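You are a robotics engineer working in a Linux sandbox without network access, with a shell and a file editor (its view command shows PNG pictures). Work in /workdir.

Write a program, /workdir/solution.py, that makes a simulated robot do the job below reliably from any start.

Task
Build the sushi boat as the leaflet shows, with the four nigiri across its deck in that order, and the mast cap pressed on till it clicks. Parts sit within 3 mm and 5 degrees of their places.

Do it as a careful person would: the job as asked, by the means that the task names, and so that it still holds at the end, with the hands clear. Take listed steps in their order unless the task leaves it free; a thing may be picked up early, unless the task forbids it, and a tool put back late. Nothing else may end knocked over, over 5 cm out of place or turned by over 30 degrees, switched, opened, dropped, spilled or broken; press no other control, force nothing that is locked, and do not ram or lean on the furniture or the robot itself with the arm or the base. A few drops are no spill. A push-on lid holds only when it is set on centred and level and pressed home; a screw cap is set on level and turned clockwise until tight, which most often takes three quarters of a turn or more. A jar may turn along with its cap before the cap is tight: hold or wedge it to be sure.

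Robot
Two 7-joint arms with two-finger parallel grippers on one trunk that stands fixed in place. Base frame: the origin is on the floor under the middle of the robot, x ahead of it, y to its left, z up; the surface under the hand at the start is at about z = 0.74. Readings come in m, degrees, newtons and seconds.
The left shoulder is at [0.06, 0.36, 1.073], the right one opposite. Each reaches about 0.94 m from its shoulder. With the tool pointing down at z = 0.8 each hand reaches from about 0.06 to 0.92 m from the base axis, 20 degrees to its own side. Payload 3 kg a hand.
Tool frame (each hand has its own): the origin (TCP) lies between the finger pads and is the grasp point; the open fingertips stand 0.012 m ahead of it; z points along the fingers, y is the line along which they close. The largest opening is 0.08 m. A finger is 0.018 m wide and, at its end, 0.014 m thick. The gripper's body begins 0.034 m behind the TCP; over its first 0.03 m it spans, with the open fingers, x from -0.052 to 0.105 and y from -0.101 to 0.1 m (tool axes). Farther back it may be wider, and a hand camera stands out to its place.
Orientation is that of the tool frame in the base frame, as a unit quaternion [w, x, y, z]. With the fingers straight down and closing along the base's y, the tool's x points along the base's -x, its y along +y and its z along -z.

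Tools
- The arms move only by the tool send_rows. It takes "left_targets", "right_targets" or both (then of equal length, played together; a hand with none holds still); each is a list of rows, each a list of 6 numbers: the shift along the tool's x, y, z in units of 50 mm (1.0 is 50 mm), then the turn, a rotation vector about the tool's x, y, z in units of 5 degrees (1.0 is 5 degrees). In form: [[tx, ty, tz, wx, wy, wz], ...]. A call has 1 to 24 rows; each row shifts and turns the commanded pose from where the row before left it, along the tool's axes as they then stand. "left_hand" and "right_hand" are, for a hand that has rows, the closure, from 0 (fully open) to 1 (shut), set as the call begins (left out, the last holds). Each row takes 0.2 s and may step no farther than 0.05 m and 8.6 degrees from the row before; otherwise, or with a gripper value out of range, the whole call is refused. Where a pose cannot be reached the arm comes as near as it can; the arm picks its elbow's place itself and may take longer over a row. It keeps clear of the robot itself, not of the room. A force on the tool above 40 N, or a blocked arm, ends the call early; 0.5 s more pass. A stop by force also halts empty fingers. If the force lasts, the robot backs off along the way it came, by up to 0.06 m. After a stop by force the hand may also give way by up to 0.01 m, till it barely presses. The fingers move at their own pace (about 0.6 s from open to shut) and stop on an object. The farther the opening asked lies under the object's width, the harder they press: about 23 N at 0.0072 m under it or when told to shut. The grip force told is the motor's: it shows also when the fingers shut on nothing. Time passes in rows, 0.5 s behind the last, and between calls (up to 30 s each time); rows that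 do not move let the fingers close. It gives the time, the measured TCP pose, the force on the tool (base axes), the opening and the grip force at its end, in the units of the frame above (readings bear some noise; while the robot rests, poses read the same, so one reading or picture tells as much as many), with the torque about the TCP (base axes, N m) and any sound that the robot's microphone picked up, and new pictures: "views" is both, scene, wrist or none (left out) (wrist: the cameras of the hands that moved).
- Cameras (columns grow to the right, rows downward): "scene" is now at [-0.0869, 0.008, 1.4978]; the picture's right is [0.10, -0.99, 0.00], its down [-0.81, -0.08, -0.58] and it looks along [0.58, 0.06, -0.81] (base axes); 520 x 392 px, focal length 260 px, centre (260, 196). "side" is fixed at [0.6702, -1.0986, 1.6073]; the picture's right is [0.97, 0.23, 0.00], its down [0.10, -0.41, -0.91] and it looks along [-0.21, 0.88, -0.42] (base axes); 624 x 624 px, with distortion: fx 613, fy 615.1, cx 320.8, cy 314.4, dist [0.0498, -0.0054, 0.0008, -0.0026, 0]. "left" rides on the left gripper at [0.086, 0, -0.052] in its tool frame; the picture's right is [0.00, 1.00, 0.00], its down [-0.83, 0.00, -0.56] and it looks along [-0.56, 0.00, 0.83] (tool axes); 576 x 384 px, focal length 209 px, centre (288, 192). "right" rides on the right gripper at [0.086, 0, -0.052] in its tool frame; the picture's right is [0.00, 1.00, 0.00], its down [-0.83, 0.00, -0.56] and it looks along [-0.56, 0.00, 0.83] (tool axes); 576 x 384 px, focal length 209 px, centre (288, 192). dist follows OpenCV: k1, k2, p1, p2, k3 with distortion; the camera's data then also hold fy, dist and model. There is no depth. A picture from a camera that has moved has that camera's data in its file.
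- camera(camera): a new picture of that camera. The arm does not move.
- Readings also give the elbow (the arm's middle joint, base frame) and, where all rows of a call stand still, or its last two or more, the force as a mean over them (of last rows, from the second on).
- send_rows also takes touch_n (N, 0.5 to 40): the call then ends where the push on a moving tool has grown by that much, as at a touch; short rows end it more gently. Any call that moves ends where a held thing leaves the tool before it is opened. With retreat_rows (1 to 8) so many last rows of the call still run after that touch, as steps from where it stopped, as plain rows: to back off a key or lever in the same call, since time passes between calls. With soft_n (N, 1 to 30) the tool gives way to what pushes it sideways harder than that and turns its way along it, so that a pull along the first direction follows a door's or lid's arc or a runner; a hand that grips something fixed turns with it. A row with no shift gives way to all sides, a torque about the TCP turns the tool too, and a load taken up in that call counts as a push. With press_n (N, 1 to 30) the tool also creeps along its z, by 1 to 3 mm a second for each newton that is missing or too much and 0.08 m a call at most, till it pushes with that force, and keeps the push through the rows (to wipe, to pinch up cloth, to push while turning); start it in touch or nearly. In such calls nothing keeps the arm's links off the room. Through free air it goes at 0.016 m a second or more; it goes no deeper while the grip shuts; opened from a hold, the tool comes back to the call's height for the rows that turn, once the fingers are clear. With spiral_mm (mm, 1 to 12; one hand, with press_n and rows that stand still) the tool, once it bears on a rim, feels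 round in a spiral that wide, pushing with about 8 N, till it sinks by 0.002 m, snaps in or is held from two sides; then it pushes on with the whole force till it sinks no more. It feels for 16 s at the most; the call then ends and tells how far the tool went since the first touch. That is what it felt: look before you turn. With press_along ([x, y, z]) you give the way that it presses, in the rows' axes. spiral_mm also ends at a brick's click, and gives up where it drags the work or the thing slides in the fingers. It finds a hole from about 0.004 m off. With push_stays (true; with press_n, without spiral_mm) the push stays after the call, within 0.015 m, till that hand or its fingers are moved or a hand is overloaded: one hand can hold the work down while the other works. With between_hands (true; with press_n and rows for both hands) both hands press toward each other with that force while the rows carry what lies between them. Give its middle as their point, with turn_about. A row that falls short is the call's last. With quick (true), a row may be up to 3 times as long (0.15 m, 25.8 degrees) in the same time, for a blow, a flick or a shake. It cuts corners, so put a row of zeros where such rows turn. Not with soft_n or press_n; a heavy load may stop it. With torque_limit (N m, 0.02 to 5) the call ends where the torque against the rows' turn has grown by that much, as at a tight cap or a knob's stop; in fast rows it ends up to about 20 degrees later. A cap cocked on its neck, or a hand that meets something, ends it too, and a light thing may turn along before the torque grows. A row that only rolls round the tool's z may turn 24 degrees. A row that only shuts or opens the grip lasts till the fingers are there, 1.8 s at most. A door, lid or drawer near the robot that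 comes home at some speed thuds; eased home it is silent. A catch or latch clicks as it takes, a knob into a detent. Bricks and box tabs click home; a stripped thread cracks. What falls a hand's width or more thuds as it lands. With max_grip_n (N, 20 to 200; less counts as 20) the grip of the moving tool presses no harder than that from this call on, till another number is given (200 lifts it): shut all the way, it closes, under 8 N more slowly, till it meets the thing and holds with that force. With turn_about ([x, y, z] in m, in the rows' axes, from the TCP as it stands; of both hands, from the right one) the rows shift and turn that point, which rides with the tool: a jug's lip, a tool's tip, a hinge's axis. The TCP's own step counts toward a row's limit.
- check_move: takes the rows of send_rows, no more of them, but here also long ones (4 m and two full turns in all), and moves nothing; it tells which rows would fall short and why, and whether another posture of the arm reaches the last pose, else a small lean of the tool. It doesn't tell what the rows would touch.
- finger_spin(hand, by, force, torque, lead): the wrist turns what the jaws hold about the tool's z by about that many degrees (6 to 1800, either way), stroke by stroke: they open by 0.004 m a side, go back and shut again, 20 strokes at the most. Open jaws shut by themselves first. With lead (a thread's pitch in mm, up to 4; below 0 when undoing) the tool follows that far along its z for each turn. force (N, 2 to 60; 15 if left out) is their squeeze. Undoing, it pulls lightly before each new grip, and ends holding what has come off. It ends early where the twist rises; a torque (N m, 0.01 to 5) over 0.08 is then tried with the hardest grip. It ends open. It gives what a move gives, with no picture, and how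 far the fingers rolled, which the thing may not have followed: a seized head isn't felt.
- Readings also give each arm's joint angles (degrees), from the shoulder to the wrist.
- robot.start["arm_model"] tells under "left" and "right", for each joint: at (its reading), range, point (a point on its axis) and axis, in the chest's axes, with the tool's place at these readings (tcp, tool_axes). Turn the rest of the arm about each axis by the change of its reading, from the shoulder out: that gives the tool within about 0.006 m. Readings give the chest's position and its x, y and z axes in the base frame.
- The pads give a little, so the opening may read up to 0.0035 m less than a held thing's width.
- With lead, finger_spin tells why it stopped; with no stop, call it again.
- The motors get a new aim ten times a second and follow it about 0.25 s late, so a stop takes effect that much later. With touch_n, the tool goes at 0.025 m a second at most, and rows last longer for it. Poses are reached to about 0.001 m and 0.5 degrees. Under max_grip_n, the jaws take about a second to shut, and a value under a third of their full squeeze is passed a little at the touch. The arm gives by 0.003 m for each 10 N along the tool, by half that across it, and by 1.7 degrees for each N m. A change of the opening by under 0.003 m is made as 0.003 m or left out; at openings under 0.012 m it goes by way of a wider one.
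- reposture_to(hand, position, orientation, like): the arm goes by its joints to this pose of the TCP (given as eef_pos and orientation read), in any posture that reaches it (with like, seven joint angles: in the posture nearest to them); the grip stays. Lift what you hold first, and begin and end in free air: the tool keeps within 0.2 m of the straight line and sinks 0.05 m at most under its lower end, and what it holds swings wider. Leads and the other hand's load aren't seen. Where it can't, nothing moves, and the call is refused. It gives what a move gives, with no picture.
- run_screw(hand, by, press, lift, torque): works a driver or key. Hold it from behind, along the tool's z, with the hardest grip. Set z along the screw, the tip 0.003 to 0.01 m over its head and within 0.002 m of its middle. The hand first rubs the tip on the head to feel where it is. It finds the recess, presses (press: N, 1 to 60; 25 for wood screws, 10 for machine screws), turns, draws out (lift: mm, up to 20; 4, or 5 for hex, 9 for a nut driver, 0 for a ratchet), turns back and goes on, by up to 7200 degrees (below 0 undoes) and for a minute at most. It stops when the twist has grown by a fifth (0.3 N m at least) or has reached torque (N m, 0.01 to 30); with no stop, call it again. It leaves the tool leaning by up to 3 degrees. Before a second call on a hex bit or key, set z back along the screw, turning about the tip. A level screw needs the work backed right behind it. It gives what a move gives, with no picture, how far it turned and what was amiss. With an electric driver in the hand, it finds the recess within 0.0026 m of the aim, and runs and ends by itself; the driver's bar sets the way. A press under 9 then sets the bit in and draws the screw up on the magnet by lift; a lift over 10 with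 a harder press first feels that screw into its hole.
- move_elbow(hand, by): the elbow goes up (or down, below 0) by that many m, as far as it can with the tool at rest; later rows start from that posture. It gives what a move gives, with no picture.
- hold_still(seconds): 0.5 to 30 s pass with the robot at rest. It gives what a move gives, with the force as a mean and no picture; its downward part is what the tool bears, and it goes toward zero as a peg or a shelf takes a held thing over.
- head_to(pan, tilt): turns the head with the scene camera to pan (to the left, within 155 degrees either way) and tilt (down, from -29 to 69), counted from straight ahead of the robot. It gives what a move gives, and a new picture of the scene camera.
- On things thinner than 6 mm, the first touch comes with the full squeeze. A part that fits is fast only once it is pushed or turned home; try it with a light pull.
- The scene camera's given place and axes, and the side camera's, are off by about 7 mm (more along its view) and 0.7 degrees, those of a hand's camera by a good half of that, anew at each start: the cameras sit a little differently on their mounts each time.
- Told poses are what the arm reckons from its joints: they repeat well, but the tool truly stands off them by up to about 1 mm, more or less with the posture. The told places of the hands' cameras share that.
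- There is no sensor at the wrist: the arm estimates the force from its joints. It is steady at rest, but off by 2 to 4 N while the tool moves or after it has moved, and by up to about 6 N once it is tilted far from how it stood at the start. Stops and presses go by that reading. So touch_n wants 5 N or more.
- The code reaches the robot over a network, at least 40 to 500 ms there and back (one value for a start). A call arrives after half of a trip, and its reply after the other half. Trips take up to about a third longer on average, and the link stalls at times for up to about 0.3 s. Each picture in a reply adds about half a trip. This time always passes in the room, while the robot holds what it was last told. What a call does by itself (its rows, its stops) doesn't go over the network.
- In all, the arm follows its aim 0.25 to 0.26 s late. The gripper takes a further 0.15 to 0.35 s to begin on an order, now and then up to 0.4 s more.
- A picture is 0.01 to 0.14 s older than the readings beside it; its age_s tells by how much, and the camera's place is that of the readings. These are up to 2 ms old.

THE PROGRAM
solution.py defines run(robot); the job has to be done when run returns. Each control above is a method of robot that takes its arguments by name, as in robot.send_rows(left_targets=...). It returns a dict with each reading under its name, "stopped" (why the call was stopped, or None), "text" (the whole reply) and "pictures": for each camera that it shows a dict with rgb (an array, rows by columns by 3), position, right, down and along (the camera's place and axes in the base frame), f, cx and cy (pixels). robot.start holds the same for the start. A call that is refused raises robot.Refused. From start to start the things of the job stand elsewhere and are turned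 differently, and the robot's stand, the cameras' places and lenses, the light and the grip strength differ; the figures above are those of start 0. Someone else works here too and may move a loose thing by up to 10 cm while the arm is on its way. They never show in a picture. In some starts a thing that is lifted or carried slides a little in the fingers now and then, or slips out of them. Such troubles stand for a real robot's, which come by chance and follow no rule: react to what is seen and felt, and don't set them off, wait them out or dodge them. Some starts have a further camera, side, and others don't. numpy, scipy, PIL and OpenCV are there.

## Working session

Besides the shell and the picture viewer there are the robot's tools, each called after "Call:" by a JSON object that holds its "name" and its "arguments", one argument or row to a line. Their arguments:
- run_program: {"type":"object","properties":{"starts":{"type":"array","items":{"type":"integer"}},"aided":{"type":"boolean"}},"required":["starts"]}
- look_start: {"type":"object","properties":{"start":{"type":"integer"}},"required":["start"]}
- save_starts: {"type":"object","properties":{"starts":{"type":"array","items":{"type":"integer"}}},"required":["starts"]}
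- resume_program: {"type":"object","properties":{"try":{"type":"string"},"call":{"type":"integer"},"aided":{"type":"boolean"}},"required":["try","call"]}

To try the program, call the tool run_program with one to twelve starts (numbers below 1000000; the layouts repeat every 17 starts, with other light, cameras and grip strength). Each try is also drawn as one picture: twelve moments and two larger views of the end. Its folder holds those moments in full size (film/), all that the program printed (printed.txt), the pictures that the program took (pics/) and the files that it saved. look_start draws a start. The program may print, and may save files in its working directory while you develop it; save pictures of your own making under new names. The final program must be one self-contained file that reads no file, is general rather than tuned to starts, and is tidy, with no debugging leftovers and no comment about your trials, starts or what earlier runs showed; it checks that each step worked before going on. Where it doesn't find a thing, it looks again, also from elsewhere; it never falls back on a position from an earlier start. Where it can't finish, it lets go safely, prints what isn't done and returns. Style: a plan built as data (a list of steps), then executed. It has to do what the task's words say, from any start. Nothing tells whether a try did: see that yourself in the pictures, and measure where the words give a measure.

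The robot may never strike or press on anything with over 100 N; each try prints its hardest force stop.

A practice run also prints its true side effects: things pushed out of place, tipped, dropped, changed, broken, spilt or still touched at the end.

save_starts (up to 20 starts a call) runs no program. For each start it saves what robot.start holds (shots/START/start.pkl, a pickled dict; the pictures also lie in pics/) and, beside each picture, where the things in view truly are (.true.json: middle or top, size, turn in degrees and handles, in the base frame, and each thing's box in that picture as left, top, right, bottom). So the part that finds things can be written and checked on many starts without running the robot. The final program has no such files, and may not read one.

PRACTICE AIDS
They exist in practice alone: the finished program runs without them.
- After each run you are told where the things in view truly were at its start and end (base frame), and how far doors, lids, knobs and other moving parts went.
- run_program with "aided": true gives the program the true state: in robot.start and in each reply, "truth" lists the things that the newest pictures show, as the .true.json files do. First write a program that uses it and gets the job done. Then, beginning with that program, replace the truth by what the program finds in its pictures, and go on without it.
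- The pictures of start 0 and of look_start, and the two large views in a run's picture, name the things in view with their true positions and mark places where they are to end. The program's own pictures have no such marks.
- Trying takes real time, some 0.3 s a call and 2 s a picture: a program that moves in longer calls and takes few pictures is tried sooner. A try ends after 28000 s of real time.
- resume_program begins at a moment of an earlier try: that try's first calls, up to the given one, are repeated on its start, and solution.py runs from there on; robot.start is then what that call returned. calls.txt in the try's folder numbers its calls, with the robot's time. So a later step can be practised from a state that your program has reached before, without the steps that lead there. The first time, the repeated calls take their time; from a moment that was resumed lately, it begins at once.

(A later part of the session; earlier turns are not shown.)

Call:
{"name": "run_program", "arguments": {
  "starts": [198,199,196,205,206,207,208,209],
  "aided": true
}}

```text
start 198: the program ran to its end; ended at 1224 s after 646 calls; force stops 0; side effects: none; picture: runs/056_start198/film.png
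truly, at the start (base frame, m): boat hull middle [0.545, -0.039, 0.782], turned -94.0 degrees; bamboo deck middle [0.323, -0.015, 0.754], turned -85.0 degrees; boat cabin middle [0.473, 0.296, 0.763], turned -7.0 degrees; cabin roof middle [0.636, 0.282, 0.756], turned 54.0 degrees; boat railing middle [0.399, -0.284, 0.752], turned -86.0 degrees; boat railing middle [0.341, -0.256, 0.752], turned 80.0 degrees; boat mast middle [0.475, -0.385, 0.834], turned -90.0 degrees; boat sail middle [0.56, -0.347, 0.809], turned -90.0 degrees; tuna nigiri middle [0.339, 0.43, 0.753], turned 43.0 degrees; omelette nigiri middle [0.498, 0.423, 0.753], turned 166.0 degrees; prawn nigiri middle [0.374, 0.143, 0.765], turned 172.0 degrees; mackerel nigiri middle [0.329, 0.178, 0.765], turned -168.0 degrees; mast cap middle [0.462, -0.44, 0.749], turned -44.0 degrees; sushi slate middle [0.365, 0.26, 0.746], turned -99.0 degrees; sushi boat leaflet middle [0.789, -0.007, 0.873], turned -84.0 degrees
truly, at the end (base frame, m): boat hull middle [0.545, -0.039, 0.782], turned -94.0 degrees; bamboo deck middle [0.548, 0.006, 0.794], turned 86.0 degrees; boat cabin middle [0.559, 0.155, 0.815], turned -4.0 degrees; cabin roof middle [0.559, 0.154, 0.846], turned 176.0 degrees; boat railing middle [0.61, 0.002, 0.804], turned -94.0 degrees; boat railing middle [0.487, 0.012, 0.804], turned 86.0 degrees; boat mast middle [0.537, -0.153, 0.87], turned -4.0 degrees; boat sail middle [0.537, -0.152, 0.903], turned -94.0 degrees; tuna nigiri middle [0.554, 0.075, 0.805], turned 86.0 degrees; omelette nigiri middle [0.55, 0.03, 0.805], turned 86.0 degrees; prawn nigiri middle [0.547, -0.016, 0.805], turned -94.0 degrees; mackerel nigiri middle [0.542, -0.062, 0.805], turned -94.0 degrees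; mast cap middle [0.537, -0.153, 0.965], turned -34.0 degrees; sushi slate middle [0.365, 0.26, 0.746], turned -99.0 degrees
cpu 160 s, 192 pictures

start 199: the program ran to its end; ended at 3252 s after 1776 calls; force stops 0; side effects: none; picture: runs/056_start199/film.png
truly, at the start (base frame, m): boat hull middle [0.505, 0.024, 0.782], turned -90.0 degrees; bamboo deck middle [0.343, 0.052, 0.754], turned -97.0 degrees; boat cabin middle [0.635, 0.281, 0.763], turned -43.0 degrees; cabin roof middle [0.61, 0.47, 0.756], turned -8.0 degrees; boat railing middle [0.326, -0.152, 0.752], turned -56.0 degrees; boat railing middle [0.368, -0.353, 0.752], turned 50.0 degrees; boat mast middle [0.475, -0.335, 0.834], turned -90.0 degrees; boat sail middle [0.56, -0.297, 0.809], turned -90.0 degrees; prawn nigiri middle [0.29, 0.262, 0.753], turned -3.0 degrees; mackerel nigiri middle [0.464, 0.366, 0.753], turned -50.0 degrees; mast cap middle [0.635, -0.03, 0.749], turned -165.0 degrees; sushi boat leaflet middle [0.775, -0.046, 0.873], turned -92.0 degrees; sushi slate middle [0.36, 0.3, 0.746], turned -90.0 degrees
truly, at the end (base frame, m): boat hull middle [0.505, 0.024, 0.782], turned -90.0 degrees; bamboo deck middle [0.506, 0.069, 0.794], turned 90.0 degrees; boat cabin middle [0.507, 0.218, 0.815], turned 90.0 degrees; cabin roof middle [0.507, 0.218, 0.846], turned 89.0 degrees; boat railing middle [0.567, 0.07, 0.804], turned 90.0 degrees; boat railing middle [0.444, 0.071, 0.804], turned 90.0 degrees; boat mast middle [0.505, -0.09, 0.87], turned 90.0 degrees; boat sail middle [0.505, -0.09, 0.903], turned -90.0 degrees; tuna nigiri middle [0.505, 0.137, 0.805], turned 89.0 degrees; omelette nigiri middle [0.505, 0.091, 0.805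], turned 90.0 degrees; prawn nigiri middle [0.506, 0.048, 0.805], turned 90.0 degrees; mackerel nigiri middle [0.505, 0.001, 0.805], turned -90.0 degrees; mast cap middle [0.505, -0.09, 0.965], turned 34.0 degrees; sushi slate middle [0.36, 0.3, 0.746], turned -90.0 degrees
140 moved: deck 57 at 139.6
3245 Stopped: too many tries. Not done: inspect parts
cpu 510 s, 511 pictures

start 196: the program ran to its end; ended at 1345 s after 697 calls; force stops 0; side effects: none; picture: runs/056_start196/film.png
truly, at the start (base frame, m): boat hull middle [0.508, -0.026, 0.782], turned -92.0 degrees; bamboo deck middle [0.338, -0.013, 0.754], turned -103.0 degrees; boat cabin middle [0.649, 0.39, 0.763], turned -65.0 degrees; cabin roof middle [0.315, 0.415, 0.756], turned -178.0 degrees; boat railing middle [0.303, -0.366, 0.752], turned -76.0 degrees; boat railing middle [0.389, -0.274, 0.752], turned -98.0 degrees; boat mast middle [0.475, -0.385, 0.834], turned -90.0 degrees; boat sail middle [0.56, -0.347, 0.809], turned -90.0 degrees; tuna nigiri middle [0.431, 0.405, 0.753], turned 87.0 degrees; prawn nigiri middle [0.283, 0.255, 0.753], turned -168.0 degrees; mackerel nigiri middle [0.598, 0.26, 0.753], turned 14.0 degrees; mast cap middle [0.636, 0.034, 0.749], turned -151.0 degrees; sushi boat leaflet middle [0.79, 0.03, 0.873], turned -89.0 degrees; sushi slate middle [0.36, 0.25, 0.746], turned -90.0 degrees
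truly, at the end (base frame, m): boat hull middle [0.508, -0.026, 0.782], turned -93.0 degrees; bamboo deck middle [0.51, 0.019, 0.794], turned 88.0 degrees; boat cabin middle [0.517, 0.168, 0.815], turned -92.0 degrees; cabin roof middle [0.517, 0.168, 0.846], turned -92.0 degrees; boat railing middle [0.449, 0.023, 0.804], turned -93.0 degrees; boat railing middle [0.571, 0.018, 0.804], turned -92.0 degrees; boat mast middle [0.503, -0.14, 0.87], turned 87.0 degrees; boat sail middle [0.503, -0.139, 0.903], turned -93.0 degrees; tuna nigiri middle [0.513, 0.088, 0.805], turned 88.0 degrees; omelette nigiri middle [0.512, 0.042, 0.805], turned 87.0 degrees; prawn nigiri middle [0.509, -0.002, 0.805], turned -92.0 degrees; mackerel nigiri middle [0.507, -0.048, 0.805], turned 88.0 degrees; mast cap middle [0.503, -0.14, 0.965], turned 12.0 degrees; sushi slate middle [0.36, 0.25, 0.746], turned -90.0 degrees
295 moved: other railing 62 at 295.2
305 moved: other railing 64 at 305.1
cpu 244 s, 205 pictures

start 205: the program ran to its end; ended at 1295 s after 657 calls; force stops 0; side effects: none; picture: runs/056_start205/film.png
truly, at the start (base frame, m): boat hull middle [0.557, 0.006, 0.782], turned -89.0 degrees; bamboo deck middle [0.379, -0.004, 0.754], turned -87.0 degrees; boat cabin middle [0.543, 0.298, 0.763], turned -140.0 degrees; cabin roof middle [0.445, 0.477, 0.756], turned 3.0 degrees; boat railing middle [0.487, -0.403, 0.752], turned -176.0 degrees; boat railing middle [0.395, -0.258, 0.752], turned -84.0 degrees; boat mast middle [0.525, -0.335, 0.834], turned -90.0 degrees; boat sail middle [0.61, -0.297, 0.809], turned -90.0 degrees; tuna nigiri middle [0.513, 0.484, 0.753], turned -160.0 degrees; omelette nigiri middle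 [0.371, 0.304, 0.765], turned 102.0 degrees; prawn nigiri middle [0.339, 0.441, 0.753], turned -103.0 degrees; mackerel nigiri middle [0.648, 0.378, 0.753], turned 49.0 degrees; mast cap middle [0.67, -0.373, 0.749], turned -160.0 degrees; sushi slate middle [0.413, 0.283, 0.746], turned -89.0 degrees; sushi boat leaflet middle [0.838, 0.042, 0.873], turned -91.0 degrees
truly, at the end (base frame, m): boat hull middle [0.557, 0.006, 0.782], turned -89.0 degrees; bamboo deck middle [0.556, 0.052, 0.794], turned 91.0 degrees; boat cabin middle [0.552, 0.201, 0.815], turned 91.0 degrees; cabin roof middle [0.552, 0.201, 0.846], turned 91.0 degrees; boat railing middle [0.495, 0.05, 0.804], turned 92.0 degrees; boat railing middle [0.617, 0.054, 0.804], turned -89.0 degrees; boat mast middle [0.56, -0.108, 0.87], turned -89.0 degrees; boat sail middle [0.56, -0.108, 0.903], turned -89.0 degrees; tuna nigiri middle [0.554, 0.121, 0.805], turned -89.0 degrees; omelette nigiri middle [0.555, 0.074, 0.805], turned 91.0 degrees; prawn nigiri middle [0.557, 0.029, 0.805], turned 91.0 degrees; mackerel nigiri middle [0.558, -0.017, 0.805], turned -89.0 degrees; mast cap middle [0.56, -0.108, 0.965], turned -9.0 degrees; sushi slate middle [0.413, 0.283, 0.746], turned -89.0 degrees
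cpu 157 s, 193 pictures

start 206: the program ran to its end; ended at 1379 s after 765 calls; force stops 0; side effects: none; picture: runs/056_start206/film.png
truly, at the start (base frame, m): boat hull middle [0.605, 0.024, 0.782], turned -90.0 degrees; bamboo deck middle [0.458, -0.065, 0.754], turned -90.0 degrees; boat cabin middle [0.571, 0.301, 0.763], turned 154.0 degrees; cabin roof middle [0.597, 0.471, 0.756], turned 114.0 degrees; boat railing middle [0.376, -0.298, 0.752], turned 92.0 degrees; boat railing middle [0.482, -0.296, 0.752], turned 82.0 degrees; boat mast middle [0.575, -0.335, 0.834], turned -90.0 degrees; boat sail middle [0.66, -0.297, 0.809], turned -90.0 degrees; tuna nigiri middle [0.641, 0.39, 0.753], turned 1.0 degrees; omelette nigiri middle [0.393, 0.44, 0.753], turned -70.0 degrees; prawn nigiri middle [0.393, 0.254, 0.753], turned 176.0 degrees; mackerel nigiri middle [0.664, 0.3, 0.753], turned -16.0 degrees; mast cap middle [0.765, -0.254, 0.749], turned 61.0 degrees; sushi slate middle [0.46, 0.3, 0.746], turned -90.0 degrees; sushi boat leaflet middle [0.897, 0.031, 0.873], turned -95.0 degrees
truly, at the end (base frame, m): boat hull middle [0.605, 0.024, 0.782], turned -90.0 degrees; bamboo deck middle [0.605, 0.07, 0.794], turned -90.0 degrees; boat cabin middle [0.605, 0.218, 0.815], turned -90.0 degrees; cabin roof middle [0.606, 0.217, 0.846], turned 90.0 degrees; boat railing middle [0.544, 0.071, 0.804], turned 90.0 degrees; boat railing middle [0.667, 0.071, 0.804], turned 90.0 degrees; boat mast middle [0.605, -0.09, 0.87], turned -90.0 degrees; boat sail middle [0.605, -0.09, 0.903], turned -90.0 degrees; tuna nigiri middle [0.605, 0.139, 0.805], turned -90.0 degrees; omelette nigiri middle [0.605, 0.093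, 0.805], turned -90.0 degrees; prawn nigiri middle [0.605, 0.047, 0.805], turned 90.0 degrees; mackerel nigiri middle [0.605, 0.001, 0.805], turned -90.0 degrees; mast cap middle [0.605, -0.09, 0.965], turned 81.0 degrees; sushi slate middle [0.46, 0.3, 0.746], turned -90.0 degrees
613 Setback: the omelette is no longer there
630 moved: omelette 64 at 630.3
884 Setback: the mackerel has slipped
1198 Setback: the cap is no longer there
cpu 196 s, 221 pictures

start 207: the program ran to its end; ended at 1588 s after 916 calls; force stops 0; side effects: none; picture: runs/056_start207/film.png
truly, at the start (base frame, m): boat hull middle [0.573, 0.102, 0.782], turned -87.0 degrees; bamboo deck middle [0.415, 0.094, 0.754], turned -93.0 degrees; boat cabin middle [0.535, 0.434, 0.763], turned 68.0 degrees; cabin roof middle [0.566, 0.584, 0.756], turned 101.0 degrees; boat railing middle [0.334, -0.179, 0.752], turned -95.0 degrees; boat railing middle [0.443, -0.124, 0.752], turned -102.0 degrees; boat mast middle [0.525, -0.235, 0.834], turned -90.0 degrees; boat sail middle [0.61, -0.197, 0.809], turned -90.0 degrees; tuna nigiri middle [0.416, 0.559, 0.753], turned -83.0 degrees; omelette nigiri middle [0.639, 0.437, 0.753], turned -18.0 degrees; prawn nigiri middle [0.376, 0.362, 0.765], turned -20.0 degrees; mackerel nigiri middle [0.64, 0.512, 0.753], turned 120.0 degrees; mast cap middle [0.705, -0.161, 0.749], turned 54.0 degrees; sushi slate middle [0.388, 0.406, 0.746], turned -94.0 degrees; sushi boat leaflet middle [0.857, 0.183, 0.873], turned -92.0 degrees
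truly, at the end (base frame, m): boat hull middle [0.573, 0.102, 0.782], turned -86.0 degrees; bamboo deck middle [0.569, 0.148, 0.794], turned -86.0 degrees; boat cabin middle [0.56, 0.296, 0.815], turned -177.0 degrees; cabin roof middle [0.561, 0.296, 0.846], turned -177.0 degrees; boat railing middle [0.632, 0.153, 0.804], turned -86.0 degrees; boat railing middle [0.508, 0.144, 0.804], turned -86.0 degrees; boat mast middle [0.58, -0.012, 0.87], turned -86.0 degrees; boat sail middle [0.579, -0.011, 0.903], turned -87.0 degrees; tuna nigiri middle [0.566, 0.217, 0.805], turned -86.0 degrees; omelette nigiri middle [0.568, 0.171, 0.805], turned -86.0 degrees; prawn nigiri middle [0.571, 0.126, 0.805], turned -86.0 degrees; mackerel nigiri middle [0.574, 0.08, 0.805], turned 94.0 degrees; mast cap middle [0.58, -0.012, 0.965], turned 93.0 degrees; sushi slate middle [0.388, 0.406, 0.746], turned -94.0 degrees
818 moved: tuna 14 at 818.5
cpu 205 s, 275 pictures

start 208: the program ran to its end; ended at 1161 s after 671 calls; force stops 0; side effects: none; picture: runs/056_start208/film.png
truly, at the start (base frame, m): boat hull middle [0.636, 0.089, 0.782], turned -93.0 degrees; bamboo deck middle [0.434, 0.07, 0.754], turned -83.0 degrees; boat cabin middle [0.557, 0.577, 0.763], turned -139.0 degrees; cabin roof middle [0.601, 0.37, 0.756], turned -103.0 degrees; boat railing middle [0.5, -0.167, 0.752], turned 100.0 degrees; boat railing middle [0.44, -0.234, 0.752], turned 96.0 degrees; boat mast middle [0.575, -0.285, 0.834], turned -90.0 degrees; boat sail middle [0.66, -0.247, 0.809], turned -90.0 degrees; tuna nigiri middle [0.677, 0.496, 0.753], turned -172.0 degrees; omelette nigiri middle [0.706, 0.379, 0.753], turned 63.0 degrees; prawn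 nigiri middle [0.465, 0.206, 0.753], turned -100.0 degrees; mackerel nigiri middle [0.458, 0.335, 0.765], turned -6.0 degrees; mast cap middle [0.459, -0.407, 0.749], turned -180.0 degrees; sushi slate middle [0.462, 0.351, 0.746], turned -85.0 degrees; sushi boat leaflet middle [0.906, 0.128, 0.873], turned -88.0 degrees
truly, at the end (base frame, m): boat hull middle [0.636, 0.089, 0.782], turned -93.0 degrees; bamboo deck middle [0.638, 0.135, 0.794], turned -93.0 degrees; boat cabin middle [0.646, 0.283, 0.815], turned 177.0 degrees; cabin roof middle [0.646, 0.284, 0.846], turned -3.0 degrees; boat railing middle [0.577, 0.138, 0.804], turned 87.0 degrees; boat railing middle [0.7, 0.132, 0.804], turned 87.0 degrees; boat mast middle [0.63, -0.025, 0.87], turned -93.0 degrees; boat sail middle [0.631, -0.025, 0.903], turned -93.0 degrees; tuna nigiri middle [0.641, 0.203, 0.805], turned 87.0 degrees; omelette nigiri middle [0.639, 0.158, 0.805], turned 87.0 degrees; prawn nigiri middle [0.637, 0.112, 0.805], turned -93.0 degrees; mackerel nigiri middle [0.634, 0.066, 0.805], turned -93.0 degrees; mast cap middle [0.631, -0.025, 0.965], turned -38.0 degrees; sushi slate middle [0.462, 0.351, 0.746], turned -85.0 degrees
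cpu 181 s, 198 pictures

start 209: the program ran to its end; ended at 1189 s after 706 calls; force stops 0; side effects: none; picture: runs/056_start209/film.png
truly, at the start (base frame, m): boat hull middle [0.624, -0.015, 0.782], turned -84.0 degrees; bamboo deck middle [0.442, -0.02, 0.754], turned -90.0 degrees; boat cabin middle [0.476, 0.426, 0.763], turned -113.0 degrees; cabin roof middle [0.627, 0.317, 0.756], turned 95.0 degrees; boat railing middle [0.413, -0.302, 0.752], turned -54.0 degrees; boat railing middle [0.371, -0.083, 0.752], turned 87.0 degrees; boat mast middle [0.575, -0.385, 0.834], turned -90.0 degrees; boat sail middle [0.66, -0.347, 0.809], turned -90.0 degrees; tuna nigiri middle [0.58, 0.253, 0.753], turned -91.0 degrees; omelette nigiri middle [0.457, 0.269, 0.765], turned -176.0 degrees; mackerel nigiri middle [0.667, 0.401, 0.753], turned 179.0 degrees; mast cap middle [0.505, -0.399, 0.749], turned 41.0 degrees; sushi slate middle [0.434, 0.227, 0.746], turned -93.0 degrees; sushi boat leaflet middle [0.874, -0.032, 0.873], turned -94.0 degrees
truly, at the end (base frame, m): boat hull middle [0.624, -0.015, 0.782], turned -84.0 degrees; bamboo deck middle [0.618, 0.03, 0.794], turned -84.0 degrees; boat cabin middle [0.602, 0.178, 0.815], turned 6.0 degrees; cabin roof middle [0.602, 0.178, 0.846], turned 6.0 degrees; boat railing middle [0.557, 0.024, 0.804], turned 96.0 degrees; boat railing middle [0.68, 0.038, 0.804], turned 97.0 degrees; boat mast middle [0.637, -0.128, 0.87], turned -173.0 degrees; boat sail middle [0.636, -0.128, 0.903], turned -83.0 degrees; tuna nigiri middle [0.61, 0.099, 0.805], turned 96.0 degrees; omelette nigiri middle [0.616, 0.055, 0.805], turned -83.0 degrees; prawn nigiri middle [0.621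, 0.009, 0.805], turned -83.0 degrees; mackerel nigiri middle [0.626, -0.037, 0.805], turned 96.0 degrees; mast cap middle [0.637, -0.128, 0.965], turned 137.0 degrees; sushi slate middle [0.434, 0.227, 0.746], turned -93.0 degrees
cpu 177 s, 203 pictures
```

```bash
cd /workdir; n=$(grep -n "INSPECT" runs/056_start199/log.txt | head -1 | cut -d: -f1); sed -n "$n,+75p" runs/056_start199/log.txt | cut -c1-150; grep -n "UNDONE" runs/056_start199/log.txt
```

```text
1503.9 INSPECT call 850
1530.5  #177 hull  0.81>0.93  [0.6 1.4 0.4 -0.0 -0.1 0.2] err[0.6 0.1 0.4] yaw-0.2 tilt0/0
1530.5  #178 mackerel  0.61>0.65  [0.2 -0.6 -0.0 -0.0 -0.0 0.7] err[0.7 -0.5 0.2] yaw0.5 tilt0/0
1530.5   shows True v241 0.65 col0.207
1530.5 IN PLACE mackerel
1530.5  #179 hull  0.93>0.93  [-0.0 0.1 0.4 -0.0 -0.1 -0.0] err[0.6 0.2 0.4] yaw-0.2 tilt0/0
1530.5  #180 prawn  0.68>0.64  [0.0 -0.6 -0.0 0.0 -0.0 -0.2] err[-0.3 -1.4 0.2] yaw-0.4 tilt0/0
1530.5   shows True v241 0.64 col0.191
1530.5 IN PLACE prawn
1530.5  #181 hull  0.93>0.93  [-0.0 0.0 0.4 -0.0 -0.1 -0.0] err[0.6 0.2 0.4] yaw-0.2 tilt0/0
1530.5  #182 omelette  0.35>0.65  [-0.1 -2.6 0.1 -0.0 -0.0 -0.3] err[-0.2 -0.4 0.5] yaw0.5 tilt0/0
1530.5   shows True v241 0.65 col0.196
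1530.5 NOT IN PLACE omelette
1550.1  #183 hull  0.95>0.92  [-0.0 -0.1 0.5 -0.0 -0.1 -0.0] err[0.6 0.1 0.5] yaw-0.3 tilt0/0
1550.1  #184 omelette  0.37>0.61  [-0.2 -2.9 0.1 -0.0 -0.0 -0.5] err[-0.4 -0.8 0.6] yaw0.2 tilt0/0
1550.1   shows True v244 0.61 col0.197
1550.1 NOT IN PLACE omelette
1576.8  #185 hull  0.94>0.95  [-0.1 -0.2 0.3 0.0 -0.1 -0.0] err[0.4 -0.1 0.4] yaw-0.3 tilt0/0
1576.8  #186 omelette  0.40>0.63  [-0.2 -2.5 -0.1 -0.0 -0.0 -0.4] err[-0.4 -0.7 0.3] yaw0.4 tilt0/0
1576.8   shows True v248 0.63 col0.192
1576.8 NOT IN PLACE omelette
1576.8  #187 hull  0.93>0.93  [0.2 0.3 0.4 -0.0 -0.1 0.0] err[0.6 0.2 0.4] yaw-0.2 tilt0/0
1576.8  #188 tuna  0.36>0.64  [-1.2 -2.8 0.1 -0.0 -0.0 0.4] err[-0.1 -0.6 0.3] yaw0.1 tilt0/0
1576.8   shows True v241 0.64 col0.214
1576.8 NOT IN PLACE tuna
1600.6  #189 hull  0.84>0.85  [0.1 0.1 0.5 0.0 -0.1 -0.0] err[0.7 0.3 0.5] yaw-0.3 tilt0/0
1600.6  #190 tuna  0.38>0.62  [-1.2 -3.1 0.3 -0.0 0.0 0.2] err[0.0 -0.8 0.6] yaw-0.0 tilt0/0
1600.6   shows True v252 0.62 col0.220
1600.6 NOT IN PLACE tuna
1619.7  #191 hull  0.82>0.80  [-0.2 -0.0 0.6 -0.1 0.0 0.0] err[0.5 0.2 0.5] yaw-0.2 tilt0/0
1619.7  #192 tuna  0.32>0.64  [-1.4 -3.0 0.2 -0.0 0.0 0.2] err[-0.4 -0.8 0.4] yaw-0.0 tilt0/0
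1619.7   shows True v255 0.64 col0.220
1619.7 NOT IN PLACE tuna
1619.7  #193 hull  0.93>0.93  [0.1 -0.1 0.4 -0.0 -0.1 -0.0] err[0.6 0.2 0.4] yaw-0.2 tilt0/0
1619.7  #194 roof  0.74>0.77  [0.4 0.6 -0.5 0.0 0.1 -0.3] err[-0.3 0.8 0.4] yaw0.5 tilt0/0
1619.7   shows True v241 0.77 col0.268
1619.7 IN PLACE roof
1619.7  #195 hull  0.93>0.93  [0.0 -0.0 0.4 -0.0 -0.1 0.0] err[0.6 0.2 0.4] yaw-0.2 tilt0/0
1619.7  #196 other railing  0.69>0.80  [-0.6 0.1 -1.5 0.3 0.6 0.2] err[-0.4 -0.4 -0.6] yaw-0.1 tilt1/0
1619.7   shows True v241 0.80 col0.115
1619.7 IN PLACE other railing
1619.7  #197 hull  0.93>0.93  [0.0 -0.0 0.4 -0.0 -0.1 0.0] err[0.6 0.2 0.4] yaw-0.2 tilt0/0
1619.7  #198 railing  0.67>0.80  [1.0 -0.0 -2.3 0.4 -0.6 0.2] err[1.4 -0.1 -1.3] yaw-0.0 tilt1/0
1619.7   shows True v241 0.80 col0.124
1619.7 IN PLACE railing
1619.7 UNDONE ['tuna', 'omelette']
1619.7 SEARCH omelette
1647.4  #199 spot omelette 4 views ratio1.14 sup0.55 moved3 err[-0.2 -1.0 1.1] yaw0.2 tilt0/0
1647.4 APPROACH omelette right cost1.0 w60 open72 lean0 [-0.0 0.0 17.3] call 920
1671.7  #200 spot omelette 3 views ratio1.16 sup0.81 moved0 err[-0.5 -0.8 1.2] yaw-0.4 tilt0/0
1671.7   shows True v262 0.94 col0.163
1681.8  #201 hull  0.92>0.93  [-0.6 -1.6 1.4 -0.0 -0.0 -0.2] err[0.0 -1.5 1.3] yaw-0.4 tilt0/0
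1681.8  #202 omelette  0.53>0.73  [-0.2 -0.9 0.1 -0.0 -0.0 -0.2] err[-0.6 -0.3 1.4] yaw0.4 tilt0/0
1681.8   shows True v265 0.73 col0.170
1681.8 IN PLACE omelette
1681.8 SEARCH tuna
1712.9  #203 spot tuna 4 views ratio1.16 sup0.51 moved3 err[0.0 -0.8 1.1] yaw0.1 tilt0/0
1748.1  #204 spot tuna 4 views ratio1.17 sup0.62 moved3 err[0.0 -0.5 0.4] yaw0.2 tilt0/0
1748.1 APPROACH tuna right cost1.0 w60 open72 lean0 [-0.0 0.0 17.3] call 967
1776.5  #205 spot tuna 3 views ratio1.18 sup0.81 moved1 err[-0.4 -0.5 0.9] yaw0.3 tilt0/0
1776.5   shows True v276 0.97 col0.204
1785.7  #206 hull  0.92>0.93  [-0.0 0.2 1.3 0.0 -0.0 -0.0] err[0.0 -1.3 1.3] yaw-0.5 tilt0/0
1785.7  #207 tuna  0.24>0.72  [-1.2 -0.7 0.0 -0.0 -0.0 0.1] err[-0.3 -0.0 1.1] yaw-0.4 tilt0/0
1785.7   shows True v279 0.72 col0.194
1785.7 IN PLACE tuna
1785.7 APPROACH omelette left cost1.0 w60 open72 lean0 [-0.0 0.0 17.3] call 984
1811.2  #208 spot omelette 3 views ratio1.14 sup0.76 moved2 err[-0.2 -0.7 -0.2] yaw0.3 tilt0/0
1811.2   shows True v282 0.89 col0.094
1821.1  #209 hull  0.75>0.86  [0.3 0.6 0.1 -0.1 -0.2 0.1] err[0.3 -0.7 0.0] yaw-0.3 tilt0/0
1821.1  #210 omelette  0.36>0.72  [0.0 -1.5 0.3 0.0 0.0 -0.2] err[-0.3 -0.1 0.3] yaw0.4 tilt0/0
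1821.1   shows True v285 0.72 col0.154
1821.1 IN PLACE omelette
1821.1 INSPECT call 1002
1842.8  #211 hull  0.91>0.94  [0.3 0.8 0.7 -0.0 -0.0 0.0] err[0.7 0.2 0.7] yaw-0.3 tilt0/0
1842.8  #212 mackerel  0.61>0.66  [0.2 -0.6 -0.1 -0.0 -0.0 0.5] err[0.7 -0.5 0.4] yaw0.3 tilt0/0
1842.8   shows True v289 0.66 col0.206
413:1619.7 UNDONE ['tuna', 'omelette']
477:1893.2 UNDONE ['omelette']
550:2153.4 UNDONE ['tuna', 'omelette']
621:2411.4 UNDONE ['tuna', 'omelette']
766:2989.8 UNDONE ['tuna', 'omelette']
```

```bash
cd /workdir && sed -n 14,34p runs/056_start199/log.txt | cut -c1-150; echo; grep -n "PRINT" -B5 -A8 runs/056_start206/log.txt | cut -c1-150 | head -90
```

```text
  65.7  #13 spot cap 14 views ratio0.85 sup0.38 moved0 err[0.4 -1.5 0.6] yaw15.7 tilt85/85
  65.7 APPROACH deck left cost0.0 w8 open26 lean0 [100.3 0.0 26.0] call 40
 113.0 TRUTH bamboo deck moved [29.0 -49.0 0.0]
 113.0  #14 spot deck 3 views ratio0.78 sup0.61 moved1 err[-29.4 48.2 -0.6] yaw-0.7 tilt0/0
 113.0   shows False v16 0.10 col0.060
 113.0 SEARCH deck
 139.6  #15 spot deck 4 views ratio1.01 sup0.69 moved57 err[0.6 -0.6 0.0] yaw-0.3 tilt0/0
 139.6 PRINT moved: deck 57 at 139.6
 139.6 APPROACH deck right cost0.0 w8 open26 lean0 [100.3 0.0 26.0] call 63
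 160.1  #16 spot deck 3 views ratio0.88 sup0.76 moved1 err[0.2 -0.7 0.4] yaw-0.4 tilt0/0
 160.1   shows True v23 0.88 col0.219
 160.1 GRASP deck
 167.5   shows True v24 0.82 col0.162
 175.0  #17 deck  held 0.74 err[0.1 -1.2 -0.0] yaw0.4 tilt0/0
 175.0   gap7.7 force28.9 in hand [-0.5 -0.1 0.1 -0.0 -0.0 0.0]
 175.0 INSERT deck call 82
 189.7  #18 deck  held 0.73 err[-0.3 0.3 0.6] yaw-0.1 tilt0/1
 189.7  #19 hull  0.52>0.81  [0.4 -0.4 1.0 -0.1 -0.1 -0.3] err[0.6 -1.0 0.9] yaw-0.4 tilt0/0
 195.2  #20 deck  held 0.66 err[-0.3 -0.2 0.9] yaw0.6 tilt0/1
 195.2  #21 hull  0.68>0.82  [0.1 -0.1 1.0 -0.1 -0.0 -0.0] err[0.6 -1.1 0.9] yaw-0.4 tilt0/0
 200.5  #22 deck  held 0.71 err[-0.2 0.1 0.1] yaw-0.1 tilt1/1

147- 603.5  #79 spot omelette 3 views ratio1.03 sup0.96 moved1 err[0.7 0.2 0.2] yaw0.0 tilt0/0
148- 603.5   shows True v103 0.94 col0.155
149- 603.5 GRASP omelette
150- 613.2 TRUTH omelette nigiri moved [61.0 22.0 0.0]
151- 613.2   shows False v104 0.00 col-0.146
152: 613.2 PRINT Setback: the omelette is no longer there
153- 613.2 RECOVER
154- 615.6 APPROACH omelette left cost1.8 w60 open72 lean20 [-0.3 0.0 17.2] call 330
155- 630.3  #80 spot omelette 3 views ratio0.92 sup0.87 moved64 err[0.4 -0.1 0.8] yaw-0.7 tilt0/0
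156: 630.3 PRINT moved: omelette 64 at 630.3
157- 630.3   shows True v107 0.95 col0.175
158- 630.3 APPROACH omelette left cost0.0 w60 open78 lean0 [-0.0 0.0 17.3] call 338
159- 648.5  #81 spot omelette 3 views ratio0.80 sup0.67 moved1 err[0.1 1.0 0.4] yaw-0.1 tilt2/0
160- 648.5   shows True v110 0.97 col0.091
161- 648.5 GRASP omelette
162- 658.1   shows True v111 0.91 col0.032
163- 676.2   squeezed 59.4/0.6
164- 683.7  #82 omelette  held 0.72 err[0.3 0.7 0.9] yaw0.1 tilt2/0
--
205- 870.8   squeezed 26.7/1.0
206- 875.7  #102 mackerel  held 0.72 err[0.8 1.0 0.8] yaw0.5 tilt0/0
207- 875.7   gap26.7 force1.8 in hand [-0.0 0.1 0.2 0.0 -0.0 0.0]
208- 875.7 PARK mackerel
209- 883.9  #103 mackerel ASKEW gap26.1 held 0.06 err[1.0 1.1 25.0] yaw0.3 tilt0/0
210: 883.9 PRINT Setback: the mackerel has slipped
211- 883.9 RECOVER
212- 887.5  #104 mackerel ASKEW gap26.1 held 0.08 err[1.0 1.1 25.0] yaw0.3 tilt0/0
213- 887.5 SHED mackerel gap26.1
214- 894.3 SEARCH mackerel
215- 919.4  #105 spot mackerel 4 views ratio1.00 sup0.59 moved1 err[0.7 0.4 0.3] yaw0.1 tilt0/0
216- 919.4 APPROACH mackerel left cost0.0 w60 open78 lean0 [-0.0 0.0 17.3] call 520
217- 936.9  #106 spot mackerel 3 views ratio0.74 sup0.66 moved1 err[0.7 1.1 0.1] yaw-0.1 tilt0/0
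218- 936.9   shows True v150 0.95 col0.078
--
289-1169.3 APPROACH cap right cost1.0 w18 open30 lean5 [5.5 0.0 14.0] call 659
290-1187.9  #142 spot cap 3 views ratio0.81 sup0.33 moved3 err[0.6 1.1 -0.2] yaw19.5 tilt85/85
291-1187.9   shows True v194 0.18 col0.224
292-1187.9 GRASP cap
293-1198.3   shows False v195 0.07 col0.209
294:1198.3 PRINT Setback: the cap is no longer there
295-1198.3 RECOVER
296-1200.8 APPROACH cap right cost2.1 w18 open30 lean10 [6.3 0.0 15.7] call 673
297-1215.8  #143 spot cap 3 views ratio0.98 sup0.36 moved2 err[-0.4 -0.2 0.0] yaw18.3 tilt85/85
298-1215.8   shows True v198 0.33 col0.254
299-1215.8 GRASP cap
300-1226.4   shows True v199 0.21 col0.200
301-1234.9  #144 cap  held 0.36 err[-0.3 -0.1 0.1] yaw-14.5 tilt85/85
302-1234.9   gap17.5 force24.7 in hand [-0.2 -0.1 0.1 0.0 -0.0 0.0]
```

```bash
cd /workdir && n=$(grep -n "APPROACH tuna" runs/056_start199/log.txt | head -1 | cut -d: -f1); sed -n "$n,+100p" runs/056_start199/log.txt | grep -v "shows" | cut -c1-140; head -3 runs/056_start199/log.txt
```

```text
 549.3 APPROACH tuna right cost4.8 w60 open72 lean0 [-0.0 0.0 17.3] call 304
 576.6  #72 spot tuna 3 views ratio1.09 sup0.88 moved1 err[0.4 0.0 0.3] yaw-0.1 tilt0/0
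 576.6 GRASP tuna
 603.5   squeezed 59.5/1.4
 607.2  #73 tuna  held 0.34 err[0.4 -0.2 0.3] yaw-0.4 tilt0/0
 607.2   gap59.5 force1.7 in hand [-0.1 0.2 -0.1 -0.0 0.0 0.0]
 607.2 INSERT tuna call 335
 620.8  #74 tuna  held 0.38 err[0.3 -0.1 -0.1] yaw-0.3 tilt0/0
 620.8  #75 hull  0.72>0.92  [-0.7 -1.9 1.2 0.0 0.0 -0.0] err[0.0 -1.4 1.3] yaw-0.4 tilt0/0
 623.4  #76 tuna  held 0.34 err[-0.5 -0.8 -0.2] yaw-0.4 tilt0/0
 623.4  #77 hull  0.74>0.95  [-0.1 -0.3 1.3 0.0 0.1 -0.1] err[-0.1 -1.8 1.3] yaw-0.4 tilt0/0
 629.7  #78 tuna  held 0.35 err[-0.3 -0.7 0.5] yaw-0.4 tilt0/0
 629.7  #79 hull  0.60>0.94  [0.0 -0.0 1.4 -0.0 0.0 0.0] err[-0.1 -1.8 1.4] yaw-0.4 tilt0/0
 635.8   lowered True pecks 1 at [-0.6 1.0 -0.2 -0.1 0.2 0.3]
 635.8 RELEASE tuna F [0.0 -0.4 0.4]
 646.9  #80 hull  0.76>0.99  [0.0 0.6 1.3 0.0 -0.0 0.0] err[-0.0 -1.2 1.3] yaw-0.4 tilt0/0
 646.9  #81 tuna  0.34>0.79  [-1.2 -1.9 0.3 0.0 -0.0 0.4] err[-0.4 -1.1 1.4] yaw-0.0 tilt0/0
 646.9 NOT IN PLACE tuna
 673.1  #82 hull  0.77>0.86  [0.4 0.1 1.5 -0.1 -0.1 -0.0] err[0.4 -1.1 1.4] yaw-0.4 tilt0/0
 673.1  #83 tuna  0.40>0.54  [-1.0 -1.0 -0.3 -0.0 0.0 -0.2] err[0.2 -0.0 0.8] yaw-0.6 tilt0/0
 673.1 IN PLACE tuna
 673.1 APPROACH omelette left cost4.2 w60 open72 lean17 [-1.7 0.0 21.0] call 378
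 697.2  #84 spot omelette 1 views ratio0.20 sup0.79 moved1 err[-0.6 -0.4 0.6] yaw0.6 tilt20/20
 697.2 APPROACH omelette left cost5.1 w60 open66 lean54 [7.3 0.0 19.7] call 385
 714.6  #85 spot omelette 3 views ratio0.71 sup0.67 moved1 err[-0.6 -1.0 0.8] yaw-0.5 tilt19/20
 714.6 GRASP omelette
 739.3   squeezed 59.5/2.1
 743.3  #86 omelette  held 0.26 err[0.4 1.1 0.6] yaw0.1 tilt19/20 SLID 0.83 [-3.6 1.7 5.7 -0.0 9.8 0.1] err[-2.2 -1.5 -4.9] yaw-2.5 tilt15/2
 743.3   gap59.5 force1.7 in hand [-3.7 1.5 5.8 -0.0 9.8 0.1]
 743.3 PARK omelette
 749.0  #87 omelette  held 0.78 err[-1.7 -1.2 -4.1] yaw-0.1 tilt12/22
 755.2   lowered True pecks 1 at [0.1 -0.2 0.6 -0.0 0.1 0.0]
 755.2 RELEASE omelette F [-1.2 1.7 0.2]
 758.9 APPROACH omelette left cost0.0 w60 open78 lean0 [-0.0 0.0 17.3] call 419
 770.7  #88 spot omelette 3 views ratio1.05 sup0.83 moved7 err[0.0 -0.7 0.7] yaw0.2 tilt0/0
 770.7 GRASP omelette
 799.2   squeezed 59.5/1.0
 802.8  #89 omelette  held 0.95 err[-0.5 -0.4 1.0] yaw0.4 tilt1/0
 802.8   gap59.5 force1.0 in hand [0.2 -0.1 0.2 0.0 0.0 -0.0]
 802.8 INSERT omelette call 449
 816.3  #90 omelette  held 0.84 err[0.0 0.6 0.9] yaw0.5 tilt0/1
 816.3  #91 hull  0.87>0.83  [0.0 0.1 -0.0 -0.1 -0.1 0.2] err[0.4 -1.0 -0.1] yaw-0.3 tilt0/0
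 819.0  #92 omelette  held 0.82 err[-0.1 0.9 0.9] yaw0.6 tilt0/1
 819.0  #93 hull  0.86>0.83  [0.0 0.1 0.1 -0.0 0.0 0.0] err[0.4 -0.9 0.0] yaw-0.3 tilt0/0
 821.5  #94 omelette  held 0.81 err[-0.2 1.0 0.6] yaw0.6 tilt0/1
 821.5  #95 hull  0.83>0.84  [-0.0 -0.0 0.1 -0.0 0.0 -0.0] err[0.4 -1.0 0.0] yaw-0.3 tilt0/0
 827.5   lowered True pecks 1 at [0.8 0.2 0.5 -0.2 -0.0 -0.1]
 827.5 RELEASE omelette F [0.2 1.8 -0.5]
 838.5  #96 hull  0.85>0.89  [0.1 0.6 0.1 -0.2 -0.0 0.0] err[0.5 -0.4 -0.0] yaw-0.2 tilt0/0
 838.5  #97 omelette  0.47>0.77  [0.2 -2.3 0.2 0.0 -0.0 -0.1] err[-0.1 -0.6 0.2] yaw-0.4 tilt0/0
 838.5 NOT IN PLACE omelette
 861.4  #98 hull  0.96>0.92  [0.1 0.5 0.4 0.0 -0.1 -0.1] err[0.6 0.1 0.5] yaw-0.3 tilt0/0
 861.4  #99 omelette  0.43>0.61  [0.1 -2.9 0.0 -0.0 0.0 -0.2] err[0.0 -0.8 0.5] yaw-0.5 tilt0/0
 861.4 NOT IN PLACE omelette
 886.4  #100 hull  0.97>0.98  [0.0 -0.1 0.3 0.0 -0.1 0.0] err[0.6 0.1 0.3] yaw-0.3 tilt0/0
 886.4  #101 omelette  0.46>0.71  [0.2 -2.7 0.1 -0.0 -0.0 -0.1] err[0.1 -0.7 0.4] yaw-0.4 tilt0/0
 886.4 NOT IN PLACE omelette
 886.4 APPROACH omelette right cost1.0 w60 open72 lean0 [-0.0 0.0 17.3] call 497
 906.6  #102 spot omelette 3 views ratio1.16 sup0.77 moved2 err[-0.2 -1.2 1.2] yaw0.0 tilt0/0
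 916.7  #103 hull  0.91>0.93  [-0.5 -1.5 1.2 0.0 0.1 -0.2] err[0.1 -1.4 1.2] yaw-0.4 tilt0/0
 916.7  #104 omelette  0.50>0.76  [0.0 -2.1 0.1 -0.0 0.0 0.1] err[-0.3 -1.5 1.3] yaw-0.4 tilt0/0
 916.7 NOT IN PLACE omelette
 916.7 GRASP omelette
 932.4   squeezed 60.2/1.2
 938.4  #105 omelette  held 0.80 err[-0.5 -1.1 0.9] yaw-0.1 tilt1/0
 938.4   gap60.2 force1.1 in hand [-0.2 0.3 0.2 -0.0 0.0 -0.0]
 938.4 INSERT omelette call 530
 945.9  #106 omelette  held 0.80 err[-0.6 -0.6 1.4] yaw-0.1 tilt0/0
 945.9  #107 hull  0.67>0.91  [-0.1 -1.9 1.4 0.1 0.0 -0.1] err[-0.0 -3.3 1.5] yaw-0.5 tilt0/0
 948.6  #108 omelette  held 0.80 err[0.1 -0.3 1.0] yaw0.6 tilt0/0
 948.6  #109 hull  0.59>0.89  [0.1 0.1 1.3 0.1 -0.0 0.0] err[0.0 -3.2 1.4] yaw-0.5 tilt0/0
 953.9  #110 omelette  held 0.80 err[-0.1 -0.7 1.7] yaw0.4 tilt0/1
 953.9  #111 hull  0.55>0.92  [-0.0 -0.1 1.3 0.1 0.0 -0.0] err[-0.0 -3.3 1.4] yaw-0.5 tilt0/0
 958.4   lowered True pecks 1 at [0.2 0.2 0.3 -0.2 0.1 -0.0]
 958.4 RELEASE omelette F [-0.5 0.9 1.8]
 969.5  #112 hull  0.71>0.98  [-0.0 1.9 1.1 0.1 0.0 0.0] err[-0.0 -1.4 1.2] yaw-0.5 tilt0/0
 969.5  #113 omelette  0.56>0.80  [-0.2 -1.0 -0.0 -0.0 -0.0 -0.4] err[-0.7 -0.4 1.2] yaw0.1 tilt0/0
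 969.5 IN PLACE omelette
 969.5 APPROACH prawn left cost1.5 w60 open78 lean0 [-0.0 0.0 17.3] call 553
 991.2  #114 spot prawn 1 views ratio0.57 sup0.89 moved1 err[-0.5 -0.1 -0.2] yaw0.3 tilt0/0
 991.2 GRASP prawn
1023.4   squeezed 59.2/0.6
1031.9  #115 prawn  held 0.86 err[-0.1 -0.0 0.2] yaw0.2 tilt0/0
  65.7  #0 spot hull 14 views ratio0.86 sup0.51 moved0 err[1.1 0.2 0.5] yaw0.3 tilt0/0
  65.7  #1 spot leaflet 14 views ratio1.07 sup0.75 moved0 err[1.9 -5.4 1.6] yaw0.1 tilt0/0
  65.7  #2 spot slate 14 views ratio0.81 sup0.68 moved0 err[-0.0 -1.0 -1.3] yaw0.0 tilt0/0
```

```bash
cd /workdir && export OMP_NUM_THREADS=1 OPENBLAS_NUM_THREADS=1; python dev/rv.py 56_199 79+ 107; sed -n 60,153p src/b_shape.py
```

```text
    return ring(half_x, half_y, bottom, x, y) + ring(half_x, half_y, top, x, y)


def prism(outline, *heights):
    return [(x, y, z) for x, y in outline for z in heights]


def lathe(profile, x=0.0, y=0.0):
    angles = np.arange(16) * np.pi / 8
    return [(x + r * np.cos(a), y + r * np.sin(a), z) for r, z in profile for a in angles]


def mirrored(half):
    return half + [(x, -y) for x, y in half[::-1]]


def loop(points):
    return list(zip(points, points[1:] + points[:1]))


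class Edges:
    """Points along the edges of a shape, with their directions."""

    def __init__(self, shape):
        edges = [(*edge, solid.smooth) for solid in shape.solids for edge in solid.edges()]
        edges += [(np.array(start) * MM, np.array(end) * MM, UP, UP, False) for start, end in shape.lines]
        rows = []
        for number, (start, end, left, right, smooth) in enumerate(edges):
            count = max(1, int(np.linalg.norm(end - start) / (shape.spacing / 2)))
            for fraction in (np.arange(count) + 0.5) / count:
                rows.append([*(start + fraction * (end - start)), *unit(end - start), *left, *right,
                             smooth and left @ right > 0.6, left is right, number])
        rows = np.array(rows)
        rows = rows[(rows[:, 13] > 0) | self.exposed(shape, rows[:, :3], rows[:, 3:6], rows[:, 6:9])]
        self.points, self.tangents, self.left, self.right = (rows[:, k:k + 3] for k in (0, 3, 6, 9))
        self.rounded, self.painted, self.numbers = rows[:, 12] > 0, rows[:, 13] > 0, rows[:, 14]

    @staticmethod
    def exposed(shape, points, tangents, normals):
        """False where an edge of one solid is buried in another or flush with it."""
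        angles = (np.arange(48)[:, None] + 0.5) * np.pi / 24
        circle = normals[:, None] * np.cos(angles) + np.cross(tangents, normals)[:, None] * np.sin(angles)
        filled = (shape.depth(points[:, None] + 0.2 * MM * circle) < 1e-9).sum(axis=1)
        return (filled != 24) & (filled < 44)

    def facing(self, eye):
        """Which of the points can show as an edge from the eye."""
        rays = eye - self.points
        left, right = (self.left * rays).sum(axis=1) > 0, (self.right * rays).sum(axis=1) > 0
        return np.where(self.rounded, left != right, left | right | self.painted)


class Skin:
    """Points on the surface of a shape, with their normals and colours."""

    def __init__(self, shape):
        parts = [solid.surface(shape.spacing) for solid in shape.solids]
        rows = np.vstack(parts)
        colours = np.repeat([solid.colour or '' for solid in shape.solids], [len(part) for part in parts])
        outside = shape.depth(rows[:, :3] + 0.3 * MM * rows[:, 3:]) > 0
        self.points, self.normals, self.colours = rows[outside, :3], rows[outside, 3:], colours[outside]


class Shape:
    def __init__(self, solids, lines=(), spacing=3.0):
        self.solids, self.lines, self.spacing = solids, lines, spacing * MM
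        self.corners = np.vstack([solid.corners for solid in solids])
        self.low, self.high = self.corners.min(axis=0), self.corners.max(axis=0)
        self.middle = (self.low + self.high) / 2
        self.radius = np.linalg.norm(self.corners - self.middle, axis=1).max()
        self.planes = np.vstack([solid.planes for solid in solids])
        self.starts = np.cumsum([0] + [len(solid.planes) for solid in solids[:-1]])

    @cached_property
    def edges(self):
        return Edges(self)

    @cached_property
    def skin(self):
        return Skin(self)

    @cached_property
    def probes(self):
        """Indices of a few hundred points of the skin whose colours stand out from the table."""
        index = np.flatnonzero(~np.isin(self.skin.colours, ['', 'walnut', 'cloth']))
        return np.random.default_rng(0).permutation(index)[:240]

    def depth(self, points):
        """How far points are outside the shape (a lower bound), negative inside."""
        batches = np.array_split(points.reshape(-1, 3), points.size // 12000 + 1)
        heights = (batch @ self.planes[:, :3].T + self.planes[:, 3] for batch in batches)
        depths = [np.maximum.reduceat(height, self.starts, axis=1).min(axis=1) for height in heights]
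        return np.concatenate(depths).reshape(points.shape[:-1])
```

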